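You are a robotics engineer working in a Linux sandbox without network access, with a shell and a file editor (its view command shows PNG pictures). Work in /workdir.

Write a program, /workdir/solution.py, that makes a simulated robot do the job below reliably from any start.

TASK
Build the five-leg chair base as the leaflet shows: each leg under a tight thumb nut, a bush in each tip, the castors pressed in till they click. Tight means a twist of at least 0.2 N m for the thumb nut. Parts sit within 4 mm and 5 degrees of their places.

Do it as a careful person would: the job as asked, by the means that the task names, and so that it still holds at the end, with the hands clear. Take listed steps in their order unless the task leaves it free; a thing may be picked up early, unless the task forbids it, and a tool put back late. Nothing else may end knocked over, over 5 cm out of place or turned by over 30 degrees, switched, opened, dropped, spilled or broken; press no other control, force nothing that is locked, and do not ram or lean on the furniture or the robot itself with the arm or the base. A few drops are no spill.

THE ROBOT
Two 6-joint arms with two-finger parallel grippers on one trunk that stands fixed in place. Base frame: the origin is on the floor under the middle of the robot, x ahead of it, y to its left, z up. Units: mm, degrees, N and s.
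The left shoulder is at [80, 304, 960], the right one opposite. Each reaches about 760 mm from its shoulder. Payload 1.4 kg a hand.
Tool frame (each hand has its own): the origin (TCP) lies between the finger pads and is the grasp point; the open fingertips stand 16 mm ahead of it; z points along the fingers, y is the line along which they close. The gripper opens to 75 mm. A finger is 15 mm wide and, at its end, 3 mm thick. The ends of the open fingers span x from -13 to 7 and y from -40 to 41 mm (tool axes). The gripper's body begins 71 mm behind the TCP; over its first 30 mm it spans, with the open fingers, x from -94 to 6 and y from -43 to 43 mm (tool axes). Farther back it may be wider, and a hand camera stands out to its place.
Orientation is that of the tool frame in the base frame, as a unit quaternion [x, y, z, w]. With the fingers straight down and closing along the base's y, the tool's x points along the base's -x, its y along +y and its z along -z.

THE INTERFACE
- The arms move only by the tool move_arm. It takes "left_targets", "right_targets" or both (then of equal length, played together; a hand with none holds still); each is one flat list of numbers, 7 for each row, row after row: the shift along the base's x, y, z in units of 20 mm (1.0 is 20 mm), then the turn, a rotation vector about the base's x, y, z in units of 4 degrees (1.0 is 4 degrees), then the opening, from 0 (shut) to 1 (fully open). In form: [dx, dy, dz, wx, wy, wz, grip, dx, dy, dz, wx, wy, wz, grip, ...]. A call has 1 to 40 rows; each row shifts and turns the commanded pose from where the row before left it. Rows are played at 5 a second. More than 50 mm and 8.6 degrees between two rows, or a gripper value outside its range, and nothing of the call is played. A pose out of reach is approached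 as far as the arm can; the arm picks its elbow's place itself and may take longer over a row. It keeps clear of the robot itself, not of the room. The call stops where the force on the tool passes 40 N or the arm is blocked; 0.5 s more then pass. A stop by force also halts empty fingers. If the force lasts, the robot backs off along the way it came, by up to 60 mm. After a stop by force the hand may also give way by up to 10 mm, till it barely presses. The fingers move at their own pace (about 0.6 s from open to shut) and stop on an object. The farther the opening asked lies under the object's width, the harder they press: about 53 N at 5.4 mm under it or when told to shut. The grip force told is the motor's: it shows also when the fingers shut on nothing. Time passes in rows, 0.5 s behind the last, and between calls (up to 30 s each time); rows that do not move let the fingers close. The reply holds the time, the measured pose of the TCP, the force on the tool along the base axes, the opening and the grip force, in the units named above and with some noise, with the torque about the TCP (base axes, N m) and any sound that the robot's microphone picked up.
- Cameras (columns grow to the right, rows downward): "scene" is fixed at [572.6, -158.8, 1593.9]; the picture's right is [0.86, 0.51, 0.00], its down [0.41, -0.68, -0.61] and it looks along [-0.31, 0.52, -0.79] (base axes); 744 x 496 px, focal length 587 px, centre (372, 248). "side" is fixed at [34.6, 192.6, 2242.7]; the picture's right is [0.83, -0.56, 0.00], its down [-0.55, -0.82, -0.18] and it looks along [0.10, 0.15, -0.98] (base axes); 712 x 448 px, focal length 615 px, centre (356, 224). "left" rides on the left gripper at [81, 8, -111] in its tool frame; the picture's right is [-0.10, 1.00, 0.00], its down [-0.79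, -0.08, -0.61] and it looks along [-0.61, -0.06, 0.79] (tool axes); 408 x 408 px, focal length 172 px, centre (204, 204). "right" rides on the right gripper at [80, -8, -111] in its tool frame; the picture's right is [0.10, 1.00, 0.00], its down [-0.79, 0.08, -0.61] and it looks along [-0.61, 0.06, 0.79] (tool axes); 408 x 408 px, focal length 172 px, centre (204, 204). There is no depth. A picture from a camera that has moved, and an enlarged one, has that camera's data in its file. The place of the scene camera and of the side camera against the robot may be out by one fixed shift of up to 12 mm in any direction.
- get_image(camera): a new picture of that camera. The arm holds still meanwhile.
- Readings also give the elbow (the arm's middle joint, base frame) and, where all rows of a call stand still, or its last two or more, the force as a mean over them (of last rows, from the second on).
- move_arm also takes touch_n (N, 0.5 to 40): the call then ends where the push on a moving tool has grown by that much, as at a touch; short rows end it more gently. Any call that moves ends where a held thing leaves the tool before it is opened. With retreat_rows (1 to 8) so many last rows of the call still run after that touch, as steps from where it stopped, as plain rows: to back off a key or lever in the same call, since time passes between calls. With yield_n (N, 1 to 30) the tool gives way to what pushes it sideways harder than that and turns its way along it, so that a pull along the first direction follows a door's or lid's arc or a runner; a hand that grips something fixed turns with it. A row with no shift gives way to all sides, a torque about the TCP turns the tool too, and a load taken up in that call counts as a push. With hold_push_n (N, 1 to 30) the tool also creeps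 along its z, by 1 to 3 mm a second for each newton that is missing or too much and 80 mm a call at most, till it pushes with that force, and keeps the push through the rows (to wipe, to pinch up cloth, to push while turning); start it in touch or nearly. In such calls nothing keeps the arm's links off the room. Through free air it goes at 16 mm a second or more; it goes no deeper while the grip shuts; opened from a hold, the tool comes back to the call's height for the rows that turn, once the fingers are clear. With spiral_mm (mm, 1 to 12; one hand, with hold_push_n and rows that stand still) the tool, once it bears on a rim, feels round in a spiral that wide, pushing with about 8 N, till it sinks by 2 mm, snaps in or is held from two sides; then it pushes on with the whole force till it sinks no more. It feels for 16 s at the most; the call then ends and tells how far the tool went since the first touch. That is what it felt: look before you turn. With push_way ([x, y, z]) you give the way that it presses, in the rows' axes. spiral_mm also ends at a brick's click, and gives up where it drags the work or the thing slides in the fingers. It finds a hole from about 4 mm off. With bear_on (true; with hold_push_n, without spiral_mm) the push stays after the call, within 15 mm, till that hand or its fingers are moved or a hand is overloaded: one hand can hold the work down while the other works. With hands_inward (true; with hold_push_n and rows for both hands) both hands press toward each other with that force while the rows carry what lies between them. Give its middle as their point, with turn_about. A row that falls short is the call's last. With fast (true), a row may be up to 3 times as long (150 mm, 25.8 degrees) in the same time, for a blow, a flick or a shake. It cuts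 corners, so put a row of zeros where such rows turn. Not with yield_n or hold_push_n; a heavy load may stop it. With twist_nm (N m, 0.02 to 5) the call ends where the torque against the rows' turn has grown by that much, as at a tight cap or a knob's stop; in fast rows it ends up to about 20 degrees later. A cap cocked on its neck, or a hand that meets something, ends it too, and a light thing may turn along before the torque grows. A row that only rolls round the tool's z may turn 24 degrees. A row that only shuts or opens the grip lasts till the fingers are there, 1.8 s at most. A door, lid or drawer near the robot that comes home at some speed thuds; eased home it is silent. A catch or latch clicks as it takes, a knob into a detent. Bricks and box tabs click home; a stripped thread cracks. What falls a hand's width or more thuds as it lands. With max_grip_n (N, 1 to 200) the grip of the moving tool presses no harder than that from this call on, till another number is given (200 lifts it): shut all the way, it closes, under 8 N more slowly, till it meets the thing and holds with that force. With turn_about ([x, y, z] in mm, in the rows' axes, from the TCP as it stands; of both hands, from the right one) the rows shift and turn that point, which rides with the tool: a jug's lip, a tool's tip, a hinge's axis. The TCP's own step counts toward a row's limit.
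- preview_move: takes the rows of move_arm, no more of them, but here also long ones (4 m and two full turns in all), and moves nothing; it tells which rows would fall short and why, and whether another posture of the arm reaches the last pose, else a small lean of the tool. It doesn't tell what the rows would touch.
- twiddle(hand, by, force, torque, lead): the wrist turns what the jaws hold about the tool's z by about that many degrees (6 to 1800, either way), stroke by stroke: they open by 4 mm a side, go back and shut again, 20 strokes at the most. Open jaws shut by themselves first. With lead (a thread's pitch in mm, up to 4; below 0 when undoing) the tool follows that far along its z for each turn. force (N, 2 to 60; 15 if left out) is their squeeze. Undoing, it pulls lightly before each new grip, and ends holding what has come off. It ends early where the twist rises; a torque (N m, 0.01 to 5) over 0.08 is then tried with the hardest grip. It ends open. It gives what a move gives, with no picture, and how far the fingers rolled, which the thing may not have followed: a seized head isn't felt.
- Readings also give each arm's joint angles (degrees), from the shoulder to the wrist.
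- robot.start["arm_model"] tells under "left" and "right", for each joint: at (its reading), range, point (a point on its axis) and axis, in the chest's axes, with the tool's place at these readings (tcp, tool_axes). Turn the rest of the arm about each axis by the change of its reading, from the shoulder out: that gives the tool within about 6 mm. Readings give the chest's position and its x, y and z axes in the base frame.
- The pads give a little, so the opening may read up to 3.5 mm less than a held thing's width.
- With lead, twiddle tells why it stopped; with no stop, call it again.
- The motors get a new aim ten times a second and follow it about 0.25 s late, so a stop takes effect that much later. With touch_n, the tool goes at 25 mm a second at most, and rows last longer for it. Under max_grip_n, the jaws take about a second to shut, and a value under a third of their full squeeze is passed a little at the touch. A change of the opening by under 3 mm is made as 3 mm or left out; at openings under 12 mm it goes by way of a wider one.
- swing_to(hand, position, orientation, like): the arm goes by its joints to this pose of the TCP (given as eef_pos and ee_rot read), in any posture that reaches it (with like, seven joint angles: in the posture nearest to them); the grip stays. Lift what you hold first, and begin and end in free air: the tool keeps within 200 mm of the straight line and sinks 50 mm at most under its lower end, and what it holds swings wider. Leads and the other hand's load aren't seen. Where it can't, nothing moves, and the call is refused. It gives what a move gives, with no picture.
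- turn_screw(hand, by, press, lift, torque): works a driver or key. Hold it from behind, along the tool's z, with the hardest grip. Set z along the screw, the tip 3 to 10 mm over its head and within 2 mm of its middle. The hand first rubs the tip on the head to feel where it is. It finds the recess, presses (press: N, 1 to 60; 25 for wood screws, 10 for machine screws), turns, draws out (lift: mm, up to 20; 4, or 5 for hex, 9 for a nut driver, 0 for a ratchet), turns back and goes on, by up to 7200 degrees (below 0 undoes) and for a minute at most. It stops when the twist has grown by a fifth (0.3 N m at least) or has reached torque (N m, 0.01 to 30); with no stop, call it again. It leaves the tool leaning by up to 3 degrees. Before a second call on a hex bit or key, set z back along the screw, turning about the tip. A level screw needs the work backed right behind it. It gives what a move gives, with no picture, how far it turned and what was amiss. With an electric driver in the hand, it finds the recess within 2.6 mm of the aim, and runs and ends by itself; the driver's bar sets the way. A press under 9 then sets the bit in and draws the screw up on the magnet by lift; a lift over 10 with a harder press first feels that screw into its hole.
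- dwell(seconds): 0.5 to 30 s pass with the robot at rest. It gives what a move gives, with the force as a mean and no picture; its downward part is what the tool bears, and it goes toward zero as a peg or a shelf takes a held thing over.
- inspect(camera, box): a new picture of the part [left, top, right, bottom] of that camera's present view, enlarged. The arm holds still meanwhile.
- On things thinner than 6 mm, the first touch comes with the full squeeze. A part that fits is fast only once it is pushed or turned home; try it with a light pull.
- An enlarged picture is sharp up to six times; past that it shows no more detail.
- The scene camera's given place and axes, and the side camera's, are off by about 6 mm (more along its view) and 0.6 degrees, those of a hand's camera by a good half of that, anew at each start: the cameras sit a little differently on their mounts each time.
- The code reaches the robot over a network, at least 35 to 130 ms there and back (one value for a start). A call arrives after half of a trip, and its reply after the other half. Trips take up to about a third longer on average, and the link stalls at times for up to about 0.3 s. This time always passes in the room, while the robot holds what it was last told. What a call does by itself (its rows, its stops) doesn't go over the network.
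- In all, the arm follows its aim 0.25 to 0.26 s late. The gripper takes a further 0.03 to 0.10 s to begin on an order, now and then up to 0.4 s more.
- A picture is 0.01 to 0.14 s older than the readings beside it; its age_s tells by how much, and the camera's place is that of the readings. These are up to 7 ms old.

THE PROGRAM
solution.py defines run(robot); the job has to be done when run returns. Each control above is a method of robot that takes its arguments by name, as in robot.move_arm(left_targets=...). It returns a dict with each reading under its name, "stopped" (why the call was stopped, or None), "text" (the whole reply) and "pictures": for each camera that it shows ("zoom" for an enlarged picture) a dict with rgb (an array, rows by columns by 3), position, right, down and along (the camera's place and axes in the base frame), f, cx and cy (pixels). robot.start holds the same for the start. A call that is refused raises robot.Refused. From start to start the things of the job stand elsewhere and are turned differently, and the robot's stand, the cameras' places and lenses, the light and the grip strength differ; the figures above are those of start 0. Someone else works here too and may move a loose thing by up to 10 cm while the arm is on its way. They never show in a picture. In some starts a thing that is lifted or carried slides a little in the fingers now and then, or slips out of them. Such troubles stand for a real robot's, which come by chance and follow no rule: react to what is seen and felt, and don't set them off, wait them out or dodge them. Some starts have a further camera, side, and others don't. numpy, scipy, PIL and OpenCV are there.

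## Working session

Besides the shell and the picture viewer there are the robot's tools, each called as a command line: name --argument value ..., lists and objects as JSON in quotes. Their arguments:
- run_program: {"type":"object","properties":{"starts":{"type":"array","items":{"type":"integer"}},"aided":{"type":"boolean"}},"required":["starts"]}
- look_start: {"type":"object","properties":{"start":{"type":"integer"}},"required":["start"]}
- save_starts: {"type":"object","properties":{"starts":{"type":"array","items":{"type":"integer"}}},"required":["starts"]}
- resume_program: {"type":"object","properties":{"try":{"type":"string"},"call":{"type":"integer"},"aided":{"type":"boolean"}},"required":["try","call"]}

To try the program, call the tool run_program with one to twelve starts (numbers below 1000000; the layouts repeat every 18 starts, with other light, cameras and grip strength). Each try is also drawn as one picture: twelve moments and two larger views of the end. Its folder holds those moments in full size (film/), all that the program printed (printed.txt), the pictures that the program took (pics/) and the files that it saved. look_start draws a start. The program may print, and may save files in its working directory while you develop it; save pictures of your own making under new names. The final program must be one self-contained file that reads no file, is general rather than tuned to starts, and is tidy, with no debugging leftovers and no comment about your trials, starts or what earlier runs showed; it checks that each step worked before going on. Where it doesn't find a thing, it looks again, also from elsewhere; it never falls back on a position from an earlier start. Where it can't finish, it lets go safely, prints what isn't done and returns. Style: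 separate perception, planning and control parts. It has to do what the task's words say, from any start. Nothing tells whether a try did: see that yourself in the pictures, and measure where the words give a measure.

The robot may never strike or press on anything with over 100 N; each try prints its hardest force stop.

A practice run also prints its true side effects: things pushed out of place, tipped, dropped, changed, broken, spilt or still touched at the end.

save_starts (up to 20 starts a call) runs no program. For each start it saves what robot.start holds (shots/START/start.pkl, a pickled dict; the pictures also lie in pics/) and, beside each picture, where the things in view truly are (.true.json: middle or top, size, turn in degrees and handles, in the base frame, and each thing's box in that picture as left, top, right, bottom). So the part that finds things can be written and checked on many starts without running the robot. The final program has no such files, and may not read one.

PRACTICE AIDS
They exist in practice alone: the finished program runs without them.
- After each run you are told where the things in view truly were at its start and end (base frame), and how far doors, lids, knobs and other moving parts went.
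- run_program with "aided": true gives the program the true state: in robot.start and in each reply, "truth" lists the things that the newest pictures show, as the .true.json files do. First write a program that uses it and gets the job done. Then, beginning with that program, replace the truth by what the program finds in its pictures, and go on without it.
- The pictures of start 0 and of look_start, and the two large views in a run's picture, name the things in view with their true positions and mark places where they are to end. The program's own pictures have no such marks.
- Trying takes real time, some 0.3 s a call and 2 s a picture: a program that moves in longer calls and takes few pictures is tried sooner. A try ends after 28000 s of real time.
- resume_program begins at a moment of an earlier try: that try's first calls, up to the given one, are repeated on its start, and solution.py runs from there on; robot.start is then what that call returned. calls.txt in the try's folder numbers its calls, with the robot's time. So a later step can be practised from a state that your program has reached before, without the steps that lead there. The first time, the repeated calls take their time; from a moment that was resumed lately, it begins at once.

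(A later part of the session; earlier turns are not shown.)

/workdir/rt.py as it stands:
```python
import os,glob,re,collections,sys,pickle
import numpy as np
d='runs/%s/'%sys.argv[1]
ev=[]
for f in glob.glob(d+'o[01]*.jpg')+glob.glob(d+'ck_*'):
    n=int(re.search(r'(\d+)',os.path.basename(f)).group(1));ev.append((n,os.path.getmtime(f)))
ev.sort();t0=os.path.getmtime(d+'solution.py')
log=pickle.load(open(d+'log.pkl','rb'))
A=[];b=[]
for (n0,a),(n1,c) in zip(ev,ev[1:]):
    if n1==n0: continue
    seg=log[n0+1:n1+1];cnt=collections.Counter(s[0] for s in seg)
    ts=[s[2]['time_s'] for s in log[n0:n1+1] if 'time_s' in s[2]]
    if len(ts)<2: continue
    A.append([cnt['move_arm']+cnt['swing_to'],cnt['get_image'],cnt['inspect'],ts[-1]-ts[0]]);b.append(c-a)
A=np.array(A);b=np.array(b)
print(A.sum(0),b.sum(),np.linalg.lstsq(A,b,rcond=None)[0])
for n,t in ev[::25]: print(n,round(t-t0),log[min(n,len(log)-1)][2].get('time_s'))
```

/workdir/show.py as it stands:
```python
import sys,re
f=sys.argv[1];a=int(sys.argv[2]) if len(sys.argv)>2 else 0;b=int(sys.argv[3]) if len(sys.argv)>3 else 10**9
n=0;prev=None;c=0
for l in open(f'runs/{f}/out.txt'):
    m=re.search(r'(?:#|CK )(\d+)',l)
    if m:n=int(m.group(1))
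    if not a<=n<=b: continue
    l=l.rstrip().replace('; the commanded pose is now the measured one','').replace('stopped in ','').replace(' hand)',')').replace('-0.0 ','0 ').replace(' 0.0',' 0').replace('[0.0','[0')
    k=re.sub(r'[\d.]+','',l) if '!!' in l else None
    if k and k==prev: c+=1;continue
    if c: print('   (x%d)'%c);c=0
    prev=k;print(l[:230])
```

```bash
cd /workdir; python show.py 033_start9 | grep -v '^  held' | cut -c1-260 | head -150
```

```text
survey #108 8 missing [-1, 0, 0, 0] weak []
CK 108 t198 cpu75
  lower #113 [0 0.8 0.9 0.1 0.1 0.2]
hub [-26.7 6.5 -0.0] [-27.5 6.6 0 0 0 0.1] 3,0/499,806 16,-5/497,806 17,-7/495,806 14,-9/484,807 16,-8/469,806 3,-2/472,806
CK 123 t248 cpu76
MOVE Pick leg [454 533 749] t0 154/0.95 c3 l t20 J5+21 J6+76 el73 op43
  recheck #126 True [-11.3 2.2 0 0 0 0.2] cam[-7.9 -0.6 -2.2 -0.5 0.5 0.2] leg 0.99[-11.3 2.1 0 0.3]
  take False w42.8/24.9
CK 126 t255 cpu77
MOVE Pick leg [442 535 749] t0 154/0.95 c3 l t20 J5+21 J6+75 el77 op43
  recheck #129 True [0 -0.2 0 0 0 -0.0] cam[-8.1 -1.6 -2.7 -0.5 0.7 0.2] leg 0.32[-7.2 -2.4 0 -0.8]
  lower #133 [-0.7 1.7 0.2 -0.3 -0.3 0.4]
  take True w24.5/24.9 [0.6 0.2 1.0 -0.3 -0.7 0.4]
  dest 4 [552. 134. 764.] t0 l t19 J5-5 J6-18 el50
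  peck #158 h23.8 [-1.2 0 0.3 0.4 0.1] Fz-1
  sink #166 h9.4 [0.2 -0.3 0.1 -0.2 0.4] Fz8
PRINT #166 trouble: the leg does not sink into its channel
  dest None [309.  31. 738.] t0 l t26 J5+0 J6-1 el122
  lower #178 [1.1 0.2 0.7 -0.2 0.6 -0.0]
  recheck #183 True [-0.8 -1.0 0 0 0 -0.1] cam[-0.4 -1.1 0.6 -0.1 -0.1 -0.1] leg 0.99[-0.8 -1.0 0 -0.1]
survey #192 1 missing [-1, 0, 0, 0] weak []
CK 192 t350 cpu83
MOVE Pick leg [310  30 749] t1 160/0.95 c3 l t20 J5+1 J6-1 el115 op43
  recheck #195 True [0 0.1 0 0 0 -0.0] cam[0.8 1.6 -1.1 0.4 -0.1 0] leg 0.99[0 0.1 0 -0.0]
  lower #199 [1.7 0.9 -0.1 -0.2 0.2 0.2]
  take True w24.5/24.9 [0.6 0.3 -0.4 -0.6 -0.1 0.2]
  dest 4 [552. 134. 764.] t0 l t20 J5-5 J6-19 el52
  peck #215 h24.2 [-1.1 0.8 0.8 0.8 0] Fz0
  sink #221 h8.2 [-0.4 0.6 0.4 -0.1 0.1] Fz13
PRINT #221 trouble: the leg does not sink into its channel
  dest None [309.  31. 738.] t0 l t27 J5+1 J6-1 el123
  lower #232 [0.3 0.7 0.6 0 0 -0.1]
  recheck #237 True [0 -0.5 0 0 0 0.2] cam[-0.3 -0.6 0.5 0 0 0] leg 0.99[0 -0.5 0 0.2]
survey #246 1 missing [-1, 0, 0, 0] weak []
CK 246 t425 cpu87
MOVE Pick leg [389 542 749] t0 148/0.93 c4 l t0 J5+2 J6+50 el83 op43
  recheck #249 True [-0.9 0.4 0 0 0 -0.0] cam[1.3 -2.8 -1.6 -0.7 -0.1 -0.1] leg 0.92[-0.9 0.5 0 -0.0]
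  lower #252 [-0.4 -2.2 -1.0 -0.6 0.3 0.1]
  take True w24.5/24.9 [-2.3 -0.2 -1.3 0.4 -1.6 0]
  dest 2 [337. 203. 764.] t0 l t2 J5+1 J6+15 el113
  peck #270 h22.3 [0.3 -0.2 -0.2 -0.2 0.1] Fz0
  sink #273 h0.9 [0.9 -0.8 -0.4 -0.2 0.1] Fz2
  verify #278 leg 2 cam[0.5 -0.1 0.3 0.1 -0.2 0] hub 0.94[0.1 -0.2 0 0] leg 0.91[1.0 -0.1 0 0] legyaw -0.00
CK 278 t464 cpu90
MOVE Pick leg [310  31 749] t0 160/0.95 c7 l t10 J5+1 J6-1 el111 op43
  recheck #281 True [-0.1 -0.2 0 0 0 0] cam[0.9 1.4 -0.4 0.3 -0.1 -0.1] leg 1.00[-0.1 -0.2 0 0]
  lower #284 [0.7 1.4 -0.1 0.1 0.1 0.2]
  take True w24.5/24.9 [-0.9 0.1 -0.9 -0.1 -0.2 0.2]
  dest 4 [551. 134. 764.] t0 l t10 J5-2 J6-19 el44
  peck #320 h18.9 [-1.5 0.6 0.4 0.5 0] Fz-2
  sink #324 h0.5 [0.5 0.4 0.3 0.1 0.1] Fz4
  verify #329 leg 4 cam[0.1 -1.1 -0.5 -0.1 0 -0.1] hub 0.96[0 -0.1 0 0] leg 0.88[1.0 0 0.1 0.1] legyaw 06
CK 329 t528 cpu93
MOVE Pick nut [306 -53 748] t0 75/0.89 c0 l t0 J5+1 J6+91 el85 op44
  recheck #332 True [0 0.5 0 0 0 0] cam[1.4 1.0 -0.7 0.3 -0.1 0.1] nut 0.93[-0.1 0.6 0 0]
  lower #335 [-1.0 1.0 -0.6 0.7 0.9 0.2]
  take True w25.2/25.6 [-0.4 0.1 -1.6 0.1 0.2 -0.0]
  dest 2 [398. 203. 786.] t0 l t0 J5+2 J6+82 el104
  peck #351 h14.1 [1.2 -0.8 -0.6 -0.1 0.1] Fz1
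  peck #356 h14.6 [1.0 0.8 0 0.3 0] Fz3
  peck #361 h9.2 [-1.0 -1.6 -0.8 1.3 0.1] Fz3
  strokes 0.11 0.12 06 0.10 0.12 0.11 0.14 0.12 0.11 07 08 0.29
  tighten -0.08/25 0.27/24 0.35/23 0.41/20 0.52/16
  verify #419 nut 2 cam[0 0.9 0.8 0.2 -0.1 0.1] hub 0.97[-0.1 0 0 -0.0] leg 0.81[4.8 -0.1 0 -0.1] nut 0.96[-0.4 0.1 0.4 0] legyaw 02
CK 419 t751 cpu97
MOVE Pick nut [382 -53 748] t0 74/0.87 c0 l t0 J5+1 J6+100 el67 op44
  recheck #422 True [-0.5 0.3 0 0 0 0] cam[-0.4 -1.4 0.1 0.2 -0.2 -0.2] nut 0.96[-0.5 0.4 0 0]
  lower #425 [-0.8 -0.2 -0.1 -0.1 0.3 0.4]
  take True w25.8/25.6 [0.1 -0.1 -0.4 0 0.2 0]
  dest 4 [502. 170. 786.] t0 l t0 J5+2 J6+93 el67
  peck #448 h8.1 [-0.8 -1.1 -0.8 0.9 0.3] Fz3
  strokes 09 09 0.11 0.10 0.13 0.10 0.13 0.10 07 0.12 0.10 0.17 0.13 0.19 0.16
  tighten -0.04/26 0.30/25 0.29/23 0.26/19 0.43/15 0.51/10
  verify #522 nut 4 cam[-1.8 -0.7 0.3 -0.2 0.1 -0.4] hub 0.93[0 0.1 0 -0.3] leg 0.82[-0.2 -0.7 0 -0.3] nut 0.91[-0.6 -0.1 0.7 0] legyaw -0.10
CK 522 t1021 cpu101
MOVE Pick bush [ 306 -113  757] t1 81/0.91 c0 l t1 J5+0 J6-99 el64 op42
  recheck #525 True [0 0.4 0 0 0 0] cam[2.3 1.8 -0.6 0.3 -0.4 0] bush 0.93[0 0.4 0 0]
  lower #529 [-0.5 1.4 -0.9 0.2 0.1 0.2]
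  take True w22.1/24.1 [-1.1 0.1 0.3 -0.3 0.5 0.2]
  dest 2 [274. 203. 769.] t0 l t1 J5+1 J6-61 el132
  peck #543 h15.8 [0.7 0 0 0.2 -0.0] Fz-1
  peck #548 h16.1 [-0.8 -1.5 -0.4 0.7 0] Fz5
  peck #553 h15.7 [0.5 0.8 0 0.1 0] Fz0
  peck #559 h16.1 [1.0 -1.9 -0.5 0.3 -0.0] Fz3
  peck #565 h16.0 [-1.0 -0.9 -0.4 0.5 0] Fz2
  peck #574 h15.4 [-0.2 -0.5 -0.1 0.2 -0.1] Fz1
  peck #579 h15.7 [0.4 -3.2 -0.4 0.1 -0.4] Fz5
  peck #584 h15.6 [1.3 0.7 -0.1 -0.3 0.2] Fz-1
  peck #588 h15.8 [1.4 -1.4 -0.1 0.1 -0.1] Fz5
  peck #594 h15.6 [-1.2 -1.3 -0.2 0.6 -0.1] Fz1
  peck #599 h15.5 [2.1 0.9 0 -0.2 0.2] Fz0
  peck #605 h15.8 [-1.6 0.5 0 0.8 0.1] Fz5
PRINT #606 trouble: the bush does not find its way in
  dest None [298. -53. 738.] t0 l t1 J5+0 J6-35 el71
  lower #619 [-0.9 -0.7 -0.1 0.8 -0.2 -0.1]
  recheck #624 True [2.0 1.2 0 0 0 0] cam[0.6 -0.3 0 0 -0.1 -0.0] bush 0.95[1.9 1.3 0 0]
survey #633 1 missing [-1, 0, 0, 0] weak []
CK 633 t1173 cpu107
MOVE Pick bush [299 -52 756] t1 85/0.91 c0 l t1 J5+2 J6-48 el73 op42
  recheck #636 True [0 0.2 0 0 0 0] cam[1.8 1.8 -0.6 0.5 -0.4 0.1] bush 0.93[-0.1 0.2 0 0]
  lower #638 [0.5 1.5 0.3 0.3 0 0.2]
  take True w22.8/24.1 [-1.2 0 0.4 -0.1 -1.3 0.2]
  dest 2 [273. 202. 769.] t0 l t1 J5+0 J6+72 el135
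  peck #652 h7.5 [-0.4 0.7 0.2 0.2 -0.1] Fz-2
  sink #652 h7.5 [-0.4 0.7 0.2 0.2 -0.1] Fz-2
  verify #657 bush 2 cam[0.2 -0.7 -0.1 0.1 -0.1 -0.1] hub 0.88[0 -0.1 0 0.1] leg 0.73[3.0 -0.2 0 0] bush 0.95[0.5 0.2 -0.5 0] legyaw 08
CK 657 t1207 cpu109
MOVE Pick bush [ 382 -113  756] t0 72/0.82 c7 l t30 J5-4 J6-10 el82 op42
  recheck #660 True [-0.8 -0.3 0 0 0 0] cam[1.5 1.0 -0.8 0.4 -0.3 0.1] bush 0.99[-0.8 -0.3 0 0]
  lower #666 [0.4 0.3 -1.1 -0.6 1.0 -0.4]
  take True w22.1/24.1 [0 0.6 -1.9 -1.4 -0.2 0.5]
  dest 4 [609.  93. 769.] t0 l t30 J5-1 J6-2 el42
  peck #696 h14.3 [-0.6 -0.2 0 -0.1 -0.1] Fz3
  peck #705 h6.9 [-1.6 0.7 0.2 0.4 -0.1] Fz1
  sink #705 h6.9 [-1.6 0.7 0.2 0.4 -0.1] Fz1
  verify #710 bush 4 cam[-0.9 -1.3 -0.6 0 0.2 -0.2] hub 1.00[-0.4 -0.6 0 0.3] leg 1.00[-0.2 0.6 0 -0.2] bush 0.97[-0.1 0.1 0.2 0] legyaw -0.29
CK 710 t1272 cpu113
MOVE Pick castor [ 478 -183  793] t6 109/0.79 c20 r t24 J5+4 J6+18 el100 op67
  recheck #714 True [-10.6 -1.3 50.6 -174.9 -0.7 -35.6] cam[-1.2 0.7 -0.5 0.1 -0.1 0.1] castor 0.84[0 -0.7 0 -0.5]
  take False w67.0/48.6
CK 714 t1282 cpu115
MOVE Pick castor [ 402 -183  792] t4 110/0.78 c20 r t26 J5+6 J6+21 el122 op67
  recheck #717 True [-0.5 -0.3 0.7 0.6 -0.1 -0.4] cam[-0.9 0.3 -0.5 0 -0.2 -0.1] castor 0.82[0.5 -0.7 0 -0.5]
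  lower #721 [-0.8 0.6 -0.6 -0.4 0.3 0.2]
  take True w48.3/48.6 [-3.1 0.8 1.4 -0.3 -2.1 0.8]
  dest None [315. -35. 755.] t51 r t23 J5+17 J6-55 el80
  lower #732 [0.4 0.8 0.6 0.7 0.7 -0.3]
  recheck #737 True [-12.0 20.7 44.6 77.9 -132.1 93.3] cam[-0.1 0.7 0.5 -0.1 0 0.1] castor 0.81[0.5 -1.7 0 0.7]
CK 737 t1316 cpu118
MOVE Pick castor [ 547 -284  755] t50 99/0.65 c21 r t10 J5-1 J6+16 el52 op67
  recheck #740 True [0.8 -0.8 1.8 -0.6 1.7 0.2] cam[-0.8 -0.5 0.8 -0.3 0 -0.0] castor 0.74[1.9 -0.9 0 1.0]
PRINT #746 trouble: the hand met something on its way down
survey #758 1 missing [-1, 0, 0, 0] weak []
CK 758 t1350 cpu125
MOVE Pick castor [ 554 -183  793] t5 110/0.79 c22 r t35 J5+5 J6+15 el91 op67
  recheck #761 True [-12.3 -1.1 49.3 -174.1 0.2 -43.3] cam[-1.1 0.9 -0.7 -0.1 -0.2 0] castor 0.83[0.5 0.3 0 0]
  take False w67.0/48.6
CK 761 t1360 cpu127
MOVE Pick castor [ 548 -285  754] t50 108/0.70 c24 r t40 J5+9 J6+16 el103 op67
  recheck #764 True [1.3 -0.2 1.4 0.7 1.0 1.0] cam[0.2 -1.3 -0.6 -0.4 -0.3 -0.2] castor 0.75[2.9 -0.3 0 0.7]
  lower #767 [-0.9 -0.8 0.2 0.1 0.4 0.1]
  take True w48.6/48.6 [-1.0 -0.3 2.0 1.2 -2.0 -0.5]
  dest None [364. -71. 755.] t51 r t37 J5-20 J6-20 el121
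  lower #783 [1.0 0.7 1.5 0.6 0.2 0.1]
  recheck #788 True [-2.1 -0.7 0.4 -0.2 0.5 1.4] cam[-0.2 1.1 0.5 0 -0.1 0.2] castor 0.82[-1.7 0 0 1.2]
CK 788 t1398 cpu130
MOVE Pick castor [380 -40 764] t51 108/0.70 c9 l t41 J5-40 J6-82 el77 op67
  recheck #792 True [29.0 51.2 34.3 -42.1 -79.3 154.9] cam[1.6 0.5 -0.5 0.5 -0.1 -0.2] castor 0.90[-0.8 0 0 -1.2]
  take False w66.0/48.6
CK 792 t1413 cpu132
```

```bash
cd /workdir; cat m/20_models.py | head -260
```

```text
# =============================================================================
# Models of the parts
# =============================================================================

BOARD_HALF = np.array([205.0, 450.0])
BOARD_THICKNESS = 9.0
RACK_HEIGHT = 25.0
RACK_HOLES = [(-165.0 + 76 * k, -380.0, RACK_HEIGHT) for k in range(5)]
PEGS = [(-165.0 + 76 * k, -310.0, 0.0) for k in range(5)]
STUD_RADIUS = 58.0          # from the middle of the hub
STUD_TOP = 60.0
PAD_RADIUS = 185.0
CHANNEL_FLOOR = 26.0
LEG_HEIGHT = 22.0
LEG_HOLE, LEG_SOCKET = -60.7, 69.3
NUT_HEIGHT = 15.6
BUSH_BODY, BUSH_HEIGHT = 16.3, 21.5
CASTOR_STEM = 22.0
CASTOR_AXLE = np.array([16.2, 0.0, 32.0])
WHEEL_RADIUS, WHEEL_FACE = 25.0, 24.3


class Shape:
    """Solids of a part, and the edges by which it shows in a picture.

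    A solid is a pose, half sizes and a flag: a box, or a cylinder along z.
    An outline is the pair of lines at which the side of a cylinder turns away.
    """

    def __init__(self):
        self.solids, self.outlines = [], []
        self.points, self.tangents = np.zeros((0, 3)), np.zeros((0, 3))
        self.frame = np.eye(4)

    def _edge(self, points, tangents):
        self.points = np.r_[self.points, transform(self.frame, points)]
        self.tangents = np.r_[self.tangents, tangents @ self.frame[:3, :3].T]

    def line(self, start, end, count):
        start, end = np.array(start, float), np.array(end, float)
        shares = np.linspace(0, 1, count + 2)[1:-1, None]
        self._edge(start + shares * (end - start), np.tile(unit(end - start), (count, 1)))

    def circle(self, x, z, radius, count, arc=(0, 360)):
        angles = np.radians(arc[0] + (np.arange(count) + 0.5) * (arc[1] - arc[0]) / count)
        cos, sin, zero = np.cos(angles), np.sin(angles), np.zeros(count)
        self._edge(np.c_[x + radius * cos, radius * sin, z + zero], np.c_[-sin, cos, zero])

    def outline(self, x, z_range, radius, count):
        for z in np.linspace(*z_range, count + 2)[1:-1]:
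            self.outlines.append(np.r_[transform(self.frame, [x, 0, z]), self.frame[:3, 2], radius])

    def block(self, x_range, y_range, z_range):
        low, high = np.array([x_range, y_range, z_range], float).T
        self.solids.append((self.frame @ shift(*(low + high) / 2), (high - low) / 2, False))

    def rod(self, x, z_range, radius):
        half = np.array([radius, radius, (z_range[1] - z_range[0]) / 2])
        self.solids.append((self.frame @ shift(x, 0, sum(z_range) / 2), half, True))

    def box(self, x_range, y_range, z_range, counts):
        self.block(x_range, y_range, z_range)
        for y, z in itertools.product(y_range, z_range):
            self.line([x_range[0], y, z], [x_range[1], y, z], counts[0])
        for x, z in itertools.product(x_range, z_range):
            self.line([x, y_range[0], z], [x, y_range[1], z], counts[1])
        for x, y in itertools.product(x_range, y_range):
            self.line([x, y, z_range[0]], [x, y, z_range[1]], counts[2])

    def cylinder(self, x, z_range, radius, count, outline_count=3):
        self.rod(x, z_range, radius)
        self.outline(x, z_range, radius, outline_count)
        for z in z_range:
            self.circle(x, z, radius, count)

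    def edges(self, eye):
        """Edge points and their tangents as seen from one or many eyes (in the shape's frame)."""
        outlines = np.reshape(self.outlines, (-1, 7))
        centres, axes, radii = outlines[:, :3], outlines[:, 3:6], outlines[:, 6:]
        across = eye[..., None, :] - centres
        across -= axes * (across * axes).sum(-1, keepdims=True)
        cos = np.minimum(radii / np.maximum(length(across), 1e-6)[..., None], 1.0)
        middle = centres + radii * cos * unit(across)
        aside = radii * np.sqrt(1 - cos ** 2) * np.cross(axes, unit(across))
        fixed = np.broadcast_to(self.points, eye.shape[:-1] + self.points.shape)
        return np.concatenate([fixed, middle + aside, middle - aside], -2), np.r_[self.tangents, axes, axes]


def board_shape():
    """The board with its rack, label and pegs; the origin is the middle of its top."""
    shape = Shape()
    x, y = BOARD_HALF
    shape.box((-x, x), (-y, y), (-BOARD_THICKNESS, 0), (40, 90, 0))
    shape.box((-185, 159), (-395, -365), (0, RACK_HEIGHT), (36, 5, 3))
    shape.block((-202, -186), (320, 440), (-1, 0.1))
    for hole, peg in zip(RACK_HOLES, PEGS):
        shape.frame = shift(*hole)
        shape.circle(0, 0, 5.6, 10)
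        shape.frame = shift(*peg)
        shape.cylinder(0, (0, 9), 4.8, 8, 2)
    return shape


def hub_shape():
    """The hub on its star-shaped jig; the origin lies under its middle."""
    shape = Shape()
    for k in range(5):
        shape.frame = turn_z(72 * k)
        shape.block((30, 200), (-22, 22), (4, 15))
        shape.box((172.2, 197.8), (-18.8, 18.8), (15, 25.5), (5, 6, 2))
        shape.block((30, 87.7), (-16.6, 16.6), (15, CHANNEL_FLOOR))
        for z in (15, CHANNEL_FLOOR):
            shape.line([87.7, -16.6, z], [87.7, 16.6, z], 5)
        for side in (-1, 1):
            shape.block((34, 87.7), sorted((13.6 * side, 16.6 * side)), (CHANNEL_FLOOR, 37.7))
            for z in (4, 15):
                shape.line([50, 21.8 * side, z], [200, 21.8 * side, z], 10)
            shape.line([45, 16.6 * side, 15], [87.7, 16.6 * side, 15], 5)
            shape.line([34, 16.6 * side, 37.7], [87.7, 16.6 * side, 37.7], 7)
            shape.line([87.7, 16.6 * side, 15], [87.7, 16.6 * side, 37.7], 3)
        shape.rod(STUD_RADIUS, (CHANNEL_FLOOR, STUD_TOP - 1), 3.9)
        shape.outline(STUD_RADIUS, (CHANNEL_FLOOR, STUD_TOP - 2), 3.9, 7)
        shape.circle(STUD_RADIUS, STUD_TOP, 2.9, 6)
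        shape.circle(0, CHANNEL_FLOOR, 46, 3, (22, 50))
    shape.frame = np.eye(4)
    shape.rod(0, (0, 15), 56)
    shape.rod(0, (15, CHANNEL_FLOOR), 46)
    shape.rod(0, (CHANNEL_FLOOR, 47.4), 29.6)
    shape.circle(0, 47.4, 29.6, 36)
    shape.circle(0, 47.4, 25.0, 36)
    return shape


def leg_shape():
    """A leg along x with the socket at +x; the origin is under its middle."""
    shape = Shape()
    shape.block((-83.5, LEG_SOCKET), (-12.45, 12.45), (0, LEG_HEIGHT))
    shape.rod(LEG_SOCKET, (0, LEG_HEIGHT), 14.4)
    shape.outline(LEG_SOCKET, (0, LEG_HEIGHT), 14.4, 4)
    for z in (0, LEG_HEIGHT - 0.3):
        for y in (-12.45, 12.45):
            shape.line([-83.5, y, z], [61, y, z], 18)
        shape.line([-83.5, -12.45, z], [-83.5, 12.45, z], 6)
        shape.circle(LEG_SOCKET, z, 14.4, 18, (-120, 120))
    for y in (-12.45, 12.45):
        shape.line([-83.5, y, 0], [-83.5, y, LEG_HEIGHT], 4)
    for z in (0.8, LEG_HEIGHT - 0.8):
        shape.circle(LEG_HOLE, z, 4.55, 14)
    shape.circle(LEG_SOCKET, LEG_HEIGHT - 1.05, 8.55, 24)
    return shape


def nut_shape():
    """A thumb nut, collar down; the origin is the middle of its foot."""
    shape = Shape()
    shape.cylinder(0, (5.5, NUT_HEIGHT - 0.2), 12.8, 28, 4)
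    shape.cylinder(0, (0, 5.5), 8.2, 14, 2)
    for z in (0, NUT_HEIGHT - 0.2):
        shape.circle(0, z, 4.5, 14)
    return shape


def bush_shape():
    """A bush, flange up; the origin is the middle of its foot."""
    shape = Shape()
    shape.cylinder(0, (BUSH_BODY, BUSH_HEIGHT), 12.04, 28, 2)
    shape.rod(0, (0, BUSH_BODY), 8.45)
    shape.outline(0, (1, BUSH_BODY), 8.45, 6)
    shape.circle(0, 1.05, 8.45, 22)
    for z in (0, BUSH_HEIGHT - 0.7):
        shape.circle(0, z, 5.45, 16)
    return shape


def wheels_shape(centre=(0, 0, 0)):
    """The twin wheels of a castor round their centre, the axle along y."""
    shape = Shape()
    for side in (-1, 1):
        shape.frame = shift(*centre) @ turn_x(90 * side)
        shape.rod(0, (9.6, WHEEL_FACE), WHEEL_RADIUS - 0.8)
        shape.outline(0, (11, 23), WHEEL_RADIUS, 3)
        shape.circle(0, 9.6, WHEEL_RADIUS - 0.8, 32)
        shape.circle(0, WHEEL_FACE, WHEEL_RADIUS - 0.8, 32)
        shape.circle(0, WHEEL_FACE, 16.5, 16)
        shape.rod(0, (0, 9.6), 21.3)
        shape.outline(0, (0, 7), 21.3, 2)
    shape.frame = np.eye(4)
    return shape


def castor_shape():
    """A castor, stem down and axle along y; the origin is the root of the stem."""
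    shape = wheels_shape(CASTOR_AXLE)
    shape.rod(0, (-CASTOR_STEM, 0), 5.3)
    shape.outline(0, (-CASTOR_STEM + 2, 0), 5.3, 8)
    shape.circle(0, -CASTOR_STEM, 3.8, 8)
    shape.rod(0, (0, 34), 8.3)
    shape.outline(0, (1, 30), 8.3, 8)
    shape.circle(0, 1, 8.3, 14)
    return shape


def leaflet_shape():
    """The leaflet, leaning back toward +x; the origin is the middle of its lower edge."""
    shape = Shape()
    shape.block((0, 130), (-211, 211), (0, 2))
    shape.frame = turn_y(31)
    shape.block((0, 3), (-211, 211), (0, 308))
    corners = [(0, -211, 0), (0, 211, 0), (0, 211, 308), (0, -211, 308)]
    for start, end in zip(corners, corners[1:] + corners[:1]):
        shape.line(start, end, 30)
    return shape


def mount_shape():
    """The robot's own plate, mast and shoulders (base frame)."""
    shape = Shape()
    shape.block((-72, 170), (-432, 432), (815, 883))
    shape.rod(-45, (883, 1500), 35)
    for y in (-300, 300):
        shape.frame = shift(y=y)
        shape.rod(60, (883, 1200), 55)
    return shape


def offside_shape():
    """The table beyond the legs' end of the board, which is not surveyed (board's frame)."""
    shape = Shape()
    shape.block((-300, 300), (BOARD_HALF[1] + 25, 900), (0, 55))
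    return shape


SHAPES = {"board": board_shape(), "hub": hub_shape(), "leg": leg_shape(), "nut": nut_shape(),
          "bush": bush_shape(), "castor": castor_shape(), "wheels": wheels_shape(),
          "leaflet": leaflet_shape(), "mount": mount_shape(), "offside": offside_shape()}


class Body:
    """A thing in the room: its kind and its pose."""

    def __init__(self, kind, pose, shape=None):
        self.kind, self.shape, self.pose = kind, shape or SHAPES[kind], np.array(pose)
        self.merit = self.support = 0.0         # how clearly it was seen

    @property
    def position(self):
        return self.pose[:3, 3]

    def points(self):
        return transform(self.pose, self.shape.points)

    def solids(self):
        return [(self.pose @ pose, half, is_round) for pose, half, is_round in self.shape.solids]


# =============================================================================
# Model of the arms
# =============================================================================
```

```bash
cd /workdir; python show.py 033_start9 | grep -v '^  held' | cut -c1-220 | sed -n 151,260p; ls runs/033_start9 | wc -l; ls runs/033_start9/film; python rt.py 033_start9 | tail -20
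```

```text
MOVE Pick castor [380 -40 764] t111 127/0.70 c25 l t11 J5+11 J6-67 el46 op67
  recheck #795 True [-9.9 -17.8 9.2 31.2 -17.6 -0.0] cam[2.5 0.6 0.4 0.3 -0.2 -0.2] castor 0.71[-0.2 -0.1 0 0.4]
  take False w66.0/48.6
CK 795 t1418 cpu133
MOVE Pick castor [380 -41 765] t147 134/0.70 c41 l t38 J5+38 J6-45 el34 op67
  recheck #798 True [-19.5 -33.7 -43.1 65.1 117.5 -118.6] cam[2.3 0.6 0.5 0.2 -0.6 0.1] castor 0.71[-0.5 0.1 0 0.4]
  take False w66.0/48.6
CK 798 t1422 cpu135
MOVE Pick castor [380 -41 766] t50 141/0.70 c8 l t50 J5-49 J6-85 el79 op67
  recheck #801 True [31.5 55.8 29.7 -37.8 -67.8 161.9] cam[3.4 3.2 -0.2 0.6 -0.1 0.1] castor 0.85[1.2 1.5 0 0]
  take False w66.0/48.6
CK 801 t1429 cpu136
MOVE Pick castor [380 -40 765] t101 141/0.70 c22 l t11 J5+11 J6-67 el47 op67
  recheck #804 True [-12.1 -22.0 13.7 40.1 -22.5 0] cam[2.1 1.3 0 0.4 -0.1 -0.1] castor 0.66[-0.1 -0.5 0 -0.1]
  take False w66.0/48.6
CK 804 t1435 cpu138
MOVE Pick castor [380 -41 765] t147 141/0.70 c40 l t39 J5+38 J6-74 el51 op67
  recheck #807 True [0 -0.5 -0.3 0.6 0.2 0.1] cam[3.1 0.7 0.5 0.3 -0.6 0.1] castor 0.79[0 -0.2 0 -0.0]
  lower #812 [0.5 -0.2 1.1 -0.6 0.1 0.3]
PRINT #816 trouble: the castor does not show in the fingers
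  dest None [471.  61. 755.] t51 l t52 J5+6 J6-4 el113
  lower #833 [0.1 -0.8 2.6 0.1 0.1 -0.4]
  recheck #838 False [-2.0 0 0 0 0 -6.9] cam[-1.2 -1.2 -0.6 0 0 -0.2] castor 0.32[-2.0 0 0 -6.9]
PRINT #838 trouble: the castor did not stay where it was put
survey #850 1 missing [-1, 0, 0, 0] weak []
CK 850 t1504 cpu148
MOVE Pick castor [298  -7 765] t48 122/0.73 c8 l t48 J5-8 J6-10 el141 op67
  recheck #854 True [-31.9 54.2 32.2 41.6 -71.0 159.8] cam[1.1 0.6 -1.7 0.5 -0.1 0] castor 0.87[0 0.4 0 0.6]
  take False w67.0/48.6
CK 854 t1519 cpu150
MOVE Pick castor [298  -6 765] t103 123/0.73 c21 r t33 J5-35 J6-76 el106 op67
  recheck #858 True [32.7 -55.1 -28.8 -38.6 65.6 -162.6] cam[2.5 -1.3 -0.9 -0.3 -0.1 0.1] castor 0.55[0.3 0.2 0 -0.3]
  take False w67.0/48.6
CK 858 t1533 cpu152
MOVE Pick castor [299  -7 766] t52 123/0.73 c9 l t52 J5-8 J6-9 el144 op67
  recheck #862 True [-33.7 56.9 26.6 34.8 -59.4 165.5] cam[1.4 0.8 -1.4 0.5 -0.1 0] castor 0.89[-1.1 1.6 0 0.3]
  take False w67.0/48.6
CK 862 t1546 cpu154
MOVE Pick castor [297  -6 765] t98 123/0.73 c21 r t38 J5-40 J6-77 el107 op67
  recheck #866 True [33.3 -57.8 -26.9 -34.2 60.1 -165.3] cam[1.6 -2.3 -1.0 -0.4 -0.3 0.2] castor 0.54[-0.3 -2.1 0 1.3]
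  take False w67.0/48.6
CK 866 t1559 cpu156
MOVE Pick castor [298  -8 765] t52 123/0.73 c9 l t52 J5-8 J6-9 el144 op67
  recheck #870 True [-33.0 57.2 27.4 35.3 -61.5 164.9] cam[1.0 0.2 -1.4 0.5 -0.1 -0.0] castor 0.89[-0.2 2.4 0 0.7]
  take False w67.0/48.6
CK 870 t1572 cpu158
MOVE Pick castor [298  -6 765] t99 123/0.73 c21 r t29 J5-31 J6+93 el106 op67
  recheck #874 True [15.4 -26.3 14.7 47.8 27.7 0.3] cam[-0.3 1.1 -0.1 -0.2 -0.2 0.2] castor 0.58[0.2 -0.7 0 0.7]
  take False w67.0/48.6
CK 874 t1583 cpu159
MOVE Pick castor [298  -7 765] t154 123/0.73 c39 r t44 J5-46 J6+85 el104 op67
  recheck #877 True [-0.1 0.1 0.1 0.6 0 0.1] cam[1.2 0.6 -0.3 -0.1 -0.4 -0.2] castor 0.77[-0.2 0.4 0 0.2]
  lower #879 [-0.2 -0.6 1.0 -0.2 0.2 0]
  take True w48.3/48.6 [-9.9 -0.7 -5.0 -1.8 17.9 -1.6]
  dest None [348. -61. 785.] t98 r t30 J5-4 J6+1 el118
  lower #890 [0.4 -1.7 -0.3 0.1 0.6 -0.3]
  recheck #895 True [72.0 63.9 -16.1 -101.8 93.5 7.8] cam[0.1 1.1 0.6 -0.2 0.1 0.2] castor 0.35[2.6 6.3 0 6.0]
CK 895 t1615 cpu163
MOVE Pick castor [399 -27 764] t124 123/0.73 c49 r t24 J5-10 J6-13 el99 op67
  recheck #898 True [-33.3 -44.3 25.6 92.8 -71.3 -1.2] cam[0.9 -1.2 -0.7 0.1 -0.1 -0.0] castor 0.65[-0.1 0.5 0 0.7]
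  take False w67.3/48.6
CK 898 t1623 cpu168
MOVE Pick castor [399 -27 765] t119 123/0.73 c24 l t29 J5-28 J6-93 el63 op67
  recheck #902 True [28.5 36.5 -5.0 -62.9 49.6 0.4] cam[2.3 0.5 0 0.4 -0.1 -0.3] castor 0.65[0.4 0.3 0 0.1]
  take False w67.0/48.6
CK 902 t1638 cpu170
MOVE Pick castor [399 -27 765] t161 123/0.73 c54 r t51 J5-18 J6-9 el130 op67
  recheck #906 True [-33.1 -42.5 -1.6 75.8 -59.1 -0.5] cam[0.9 -1.2 -1.3 0 -0.2 -0.1] castor 0.65[-0.7 0 0 1.1]
  take False w67.3/48.6
CK 906 t1656 cpu175
MOVE Pick castor [399 -27 765] t103 123/0.73 c22 l t33 J5-32 J6-94 el63 op67
  recheck #910 True [38.5 50.2 -30.1 48.5 60.9 161.6] cam[1.6 0.1 0.1 0.5 -0.1 -0.3] castor 0.67[0.4 0.5 0 -0.3]
  take False w67.0/48.6
CK 910 t1672 cpu178
MOVE Pick castor [400 -27 765] t52 126/0.73 c10 l t42 J5+42 J6+106 el47 op67
  recheck #913 True [-36.6 -47.8 33.7 -54.6 -69.9 -156.5] cam[1.8 -0.1 -1.1 0 -0.3 0.1] castor 0.86[-1.2 -0.2 0 1.4]
  take False w67.0/48.6
CK 913 t1683 cpu180
MOVE Pick castor [399 -28 765] t111 126/0.73 c23 l t31 J5-30 J6-94 el64 op67
  recheck #916 True [32.3 42.3 -4.4 -74.2 57.6 0.1] cam[3.7 3.0 -0.6 0.6 -0.1 0] castor 0.65[0.5 1.0 0 0]
  take False w67.0/48.6
CK 916 t1694 cpu182
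MOVE Pick castor [400 -27 765] t155 126/0.73 c51 r t55 J5-19 J6-9 el131 op67
  recheck #920 True [-35.1 -45.6 -0.8 83.6 -64.1 -0.5] cam[0.5 -0.4 -1.3 0 -0.2 0.1] castor 0.66[-0.4 -0.2 0 0.1]
  take False w67.3/48.6
CK 920 t1713 cpu187
MOVE Pick castor [399 -27 765] t100 126/0.73 c22 l t30 J5-28 J6-93 el64 op67
  recheck #924 True [34.8 44.6 1.2 -82.0 64.2 0.5] cam[1.4 0.1 0 0.5 -0.1 -0.4] castor 0.64[0.3 0.3 0 -0.2]
  take False w67.0/48.6
CK 924 t1729 cpu190
MOVE Pick castor [399 -27 765] t156 126/0.73 c52 r t46 J5-17 J6-10 el126 op67
  recheck #928 True [-34.2 -44.4 0 80.3 -61.5 -0.5] cam[0.1 -0.3 -1.6 0.1 -0.1 0.1] castor 0.67[-0.8 0.2 0 1.3]
  take False w67.3/48.6
CK 928 t1748 cpu195
MOVE Pick castor [399 -27 765] t102 126/0.73 c22 l t32 J5-31 J6-93 el63 op67
  recheck #932 True [34.5 45.1 -0.5 -81.6 61.7 0.2] cam[2.0 0.7 -0.2 0.5 -0.1 -0.3] castor 0.66[0.1 1.0 0 -1.4]
  take False w67.0/48.6
CK 932 t1764 cpu197
MOVE Pick castor [399 -27 765] t155 126/0.73 c51 r t55 J5-19 J6-9 el131 op67
  recheck #936 True [-37.1 -47.9 -6.4 11.3 15.8 -178.4] cam[0.9 -1.3 -1.3 0.1 -0.2 -0.1] castor 0.70[-0.4 0.2 0 0.6]
  take False w67.3/48.6
CK 936 t1783 cpu202
MOVE Pick castor [399 -27 765] t143 126/0.73 c53 r t3 J5-2 J6-11 el54 op67
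  recheck #939 True [14.2 18.2 18.7 -68.5 -91.9 138.6] cam[0.7 -0.6 -0.1 -0.1 0.1 0] castor 0.62[0.1 0.2 0 0.1]
  take False w67.3/48.6
PRINT #940 not done: 3 of the five leg parts
PRINT #940 not done: 3 of the five nut parts
PRINT #940 not done: 3 of the five bush parts
PRINT #940 not done: 5 of the five castor parts
END t1800 cpu208
186
00_0s.png
01_43s.png
02_109s.png
03_160s.png
04_292s.png
05_405s.png
06_635s.png
07_875s.png
08_1085s.png
09_1270s.png
10_1568s.png
11_1801s.png
[ 529.    67.    70.  1014.3] 1994.6430337429047 [ 0.07905512  7.35584968 -7.07148407  1.92280076]
60 91 None
143 415 None
278 726 None
525 1767 None
710 2111 None
801 2271 None
883 2468 None
936 2642 None
```

```bash
cd /workdir; python show.py 033_start2 | cut -c1-220 | head -90
```

```text
survey #108 8 missing [0, -1, -1, 0] weak ['castor [ 262 -333  761] t142 66/0.54', 'bush [295 653 757] t82 29/0.55']
CK 108 t198 cpu73
  lower #114 [-0.4 -0.8 0 0.2 -0.1 -0.2]
hub [-40.4 7.3 -0.0] [-42.7 8.7 0 0 0 1.6] 0,-1/500,804 15,-5/497,804 13,-7/497,804 17,-8/496,804 12,-9/484,805 14,-9/470,805 14,-8/454,804 2,-2/457,804
CK 126 t250 cpu74
MOVE Pick leg [345 565 757] t0 105/0.84 c4 l t0 J5-1 J6+41 el100 op43
  recheck #129 True [0.1 0.5 0 0 0 0.1] cam[2.3 -1.6 -1.2 -0.3 0 -0.0] leg 0.95[0.1 0.5 0 0.1]
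  lower #131 [-0.1 -1.3 -0.2 -0.3 0.3 -0.3]
  held #135 0.93 [0.7 0.2 -1.6 0.2 -0.4 -0.5]
  take True w24.7/24.9 [-0.7 0.2 -1.5 0.2 -0.6 -0.5]
  dest 3 [341. 226. 772.] t0 l t1 J5-2 J6+14 el118
  held #138 0.93 [0.1 -0.2 0.1 0.2 0.1 0.2]
  held #141 0.92 [0 -0.1 0 0.2 0 0]
  peck #143 h23.7 [0.6 -1.9 -0.1 -0.1 -0.0] Fz-3
  sink #146 h1.5 [0.9 -1.3 -0.2 -0.2 0.1] Fz5
  verify #151 leg 3 cam[1.0 0.9 -0.5 0 -0.2 0.1] hub 0.93[0.3 -0.3 0 -0.0] leg 0.90[1.1 -0.6 0.1 -0.2] legyaw -0.14
CK 151 t281 cpu76
MOVE Pick leg [409 564 757] t0 121/0.81 c15 l t0 J5-1 J6+44 el74 op43
  recheck #154 True [-3.4 1.2 0 0 0 -0.1] cam[-1.3 -0.8 -1.4 0 0.1 -0.0] leg 0.97[-3.4 1.2 0 -0.1]
  lower #156 [-1.2 -0.4 -0.6 -0.2 0.4 0.1]
  held #160 0.98 [-0.5 -0.2 -0.9 0.2 0 -0.4]
  take True w24.7/24.9 [-1.1 -0.2 -1.0 0.2 -0.2 -0.4]
  dest None [316.  54. 746.] t0 l t0 J5-1 J6-69 el101
  held #164 0.98 [0 -0.2 0.1 0.5 -0.2 -0.0]
  lower #169 [-1.0 -0.3 0.2 0.1 0.4 0]
  recheck #174 True [0.6 0.8 0 0 0 -0.2] cam[0.4 0 0.7 0 -0.1 -0.2] leg 0.95[0.6 0.8 0 -0.2]
CK 174 t316 cpu78
MOVE Pick leg [315  55 757] t0 121/0.81 c4 l t20 J5+17 J6+105 el104 op43
  recheck #177 True [0.2 0 0 0 0 0.1] cam[1.3 0.5 -0.9 0.3 -0.1 0.4] leg 0.97[0.2 0 0 0]
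  lower #180 [-1.0 1.4 -0.8 0.4 0.1 0.2]
  held #184 0.98 [-0.6 0 -0.8 0.1 -0.3 -0.4]
  take True w24.7/24.9 [-0.3 0 -1.1 0.1 0 -0.4]
  dest 0 [557. 161. 772.] t0 l t20 J5-7 J6-21 el63
  held #187 0.95 [0.4 0 0.4 -0.1 0.5 0.1]
  held #190 0.94 [0 0.1 0 -0.1 0 0]
  peck #193 h19.5 [-0.8 0.7 0.1 0.2 0.3] Fz-2
  sink #202 h6.3 [0.1 0 0.2 -0.1 0.4] Fz11
PRINT #202 trouble: the leg does not sink into its channel
  held #207 0.99 [0.8 0.2 -1.9 -0.4 4.7 0.4]
  dest None [389. 618. 746.] t0 l t25 J5-1 J6-2 el103
  held #210 0.94 [1.1 -0.2 3.6 0 -0.9 0.2]
  lower #214 [0.3 -0.2 0.6 0.3 0.6 0.2]
  recheck #219 True [1.1 2.5 0 0 0 0.2] cam[0.5 1.7 0.2 -0.1 -0.2 0.1] leg 0.98[1.1 2.5 0 0.2]
survey #228 1 missing [0, -1, -1, 0] weak ['castor [ 262 -333  761] t142 66/0.54', 'bush [295 653 757] t82 29/0.55']
CK 228 t402 cpu83
MOVE Pick leg [391 621 757] t1 132/0.81 c3 l t20 J5+0 J6-2 el95 op43
  recheck #231 True [-2.2 0.1 0 0 0 0.1] cam[-1.9 -0.9 -1.8 -0.4 -0.2 0] leg 0.99[-2.2 0.1 0 0.1]
  lower #234 [0.2 -0.1 0.6 -0.3 0.2 -0.1]
  held #238 0.99 [-0.2 0.1 -0.4 0 0 -0.3]
  take True w24.7/24.9 [0 0.1 0.8 0 -0.4 -0.3]
  dest 0 [557. 161. 772.] t0 l t20 J5-7 J6-21 el62
  held #241 0.93 [0.2 -0.1 0.3 0.3 0.2 -0.1]
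  held #244 0.93 [0 -0.1 0 0.1 0 -0.0]
  held #252 0.92 [0 0.1 -0.1 -0.2 0.1 0.2]
  peck #254 h19.0 [-0.7 -0.1 -0.2 0.4 -0.2] Fz-2
  sink #262 h8.5 [-0.2 -0.8 -0.3 -0.1 0.5] Fz8
PRINT #262 trouble: the leg does not sink into its channel
  held #267 0.94 [1.0 0.3 -2.5 -0.4 6.6 0.1]
  dest None [389. 618. 746.] t0 l t26 J5-0 J6-2 el105
  held #270 0.91 [1.1 -0.4 3.0 0.1 -0.2 0.5]
  lower #277 [-0.5 0.1 1.5 0.4 -0.1 0.5]
  recheck #282 True [0.7 0.9 0 0 0 0.2] cam[-0.4 -0.2 1.2 0.3 -0.1 0.1] leg 0.99[0.7 0.9 0 0.2]
survey #291 1 missing [0, -1, -1, 0] weak ['castor [ 262 -333  761] t142 66/0.54', 'bush [295 653 757] t82 29/0.55']
CK 291 t494 cpu87
MOVE Pick leg [390 619 758] t0 137/0.81 c6 l t10 J5-1 J6-1 el92 op43
  recheck #294 True [-0.5 0.2 0 0 0 -0.0] cam[-1.9 -3.3 -0.4 0 -0.1 -0.1] leg 0.99[-0.5 0.2 0 -0.0]
  lower #298 [-0.9 1.3 1.1 0 0.1 0.4]
  held #302 0.98 [0.6 0.1 0 -0.3 0.2 0.4]
  take True w24.7/24.9 [0.4 0.1 0.5 -0.3 0 0.4]
  dest 0 [558. 162. 772.] t0 l t10 J5-5 J6-21 el55
  held #305 0.98 [-0.1 0.2 -0.5 -0.2 -0.3 -0.1]
  held #308 0.98 [0 0 -0.1 0 -0.1 0]
  held #313 0.97 [0.1 0.1 -0.1 0 0.1 0]
  held #317 0.98 [0 0.1 0.1 -0.3 0 0]
  peck #320 h23.1 [-1.7 0.8 0.4 1.0 -0.0] Fz-2
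  sink #327 h-0.4 [0.4 0.8 0.1 0 0.2] Fz7
  verify #332 leg 0 cam[0.1 -0.7 0.4 -0.1 0 0] hub 0.95[0.1 -0.1 0 0] leg 0.94[1.0 0 0 0.2] legyaw 0.22
CK 332 t550 cpu90
MOVE Pick nut [406 -18 756] t0 77/0.94 c0 l t0 J5-2 J6-105 el70 op44
  recheck #335 True [0.3 1.3 0 0 0 0] cam[1.5 3.1 0.4 0.3 -0.2 -0.1] nut 0.95[0.3 1.5 0 0]
  lower #340 [1.3 0.8 0.9 -0.4 1.0 0.7]
  held #344 0.83 [2.6 -0.1 -0.4 -0.1 -0.1 0.7]
  take True w25.8/25.6 [1.3 -0.1 1.2 -0.1 0.9 0.7]
  dest 0 [508. 197. 794.] t0 l t1 J5-1 J6+92 el75
  held #348 0.90 [3.8 1.0 -4.1 -3.5 4.8 0.3]
  held #351 0.89 [0.3 0 -0.5 0 0.4 0]
  held #360 0.94 [-0.1 0 0 0 -0.3 0]
  held #369 0.88 [-0.1 0 0.1 0 0 0]
  peck #385 h11.1 [-0.8 -2.5 -0.1 0.4 -0.2] Fz3
  peck #398 h11.4 [-0.2 -1.8 -0.5 0.3 0.1] Fz6
```

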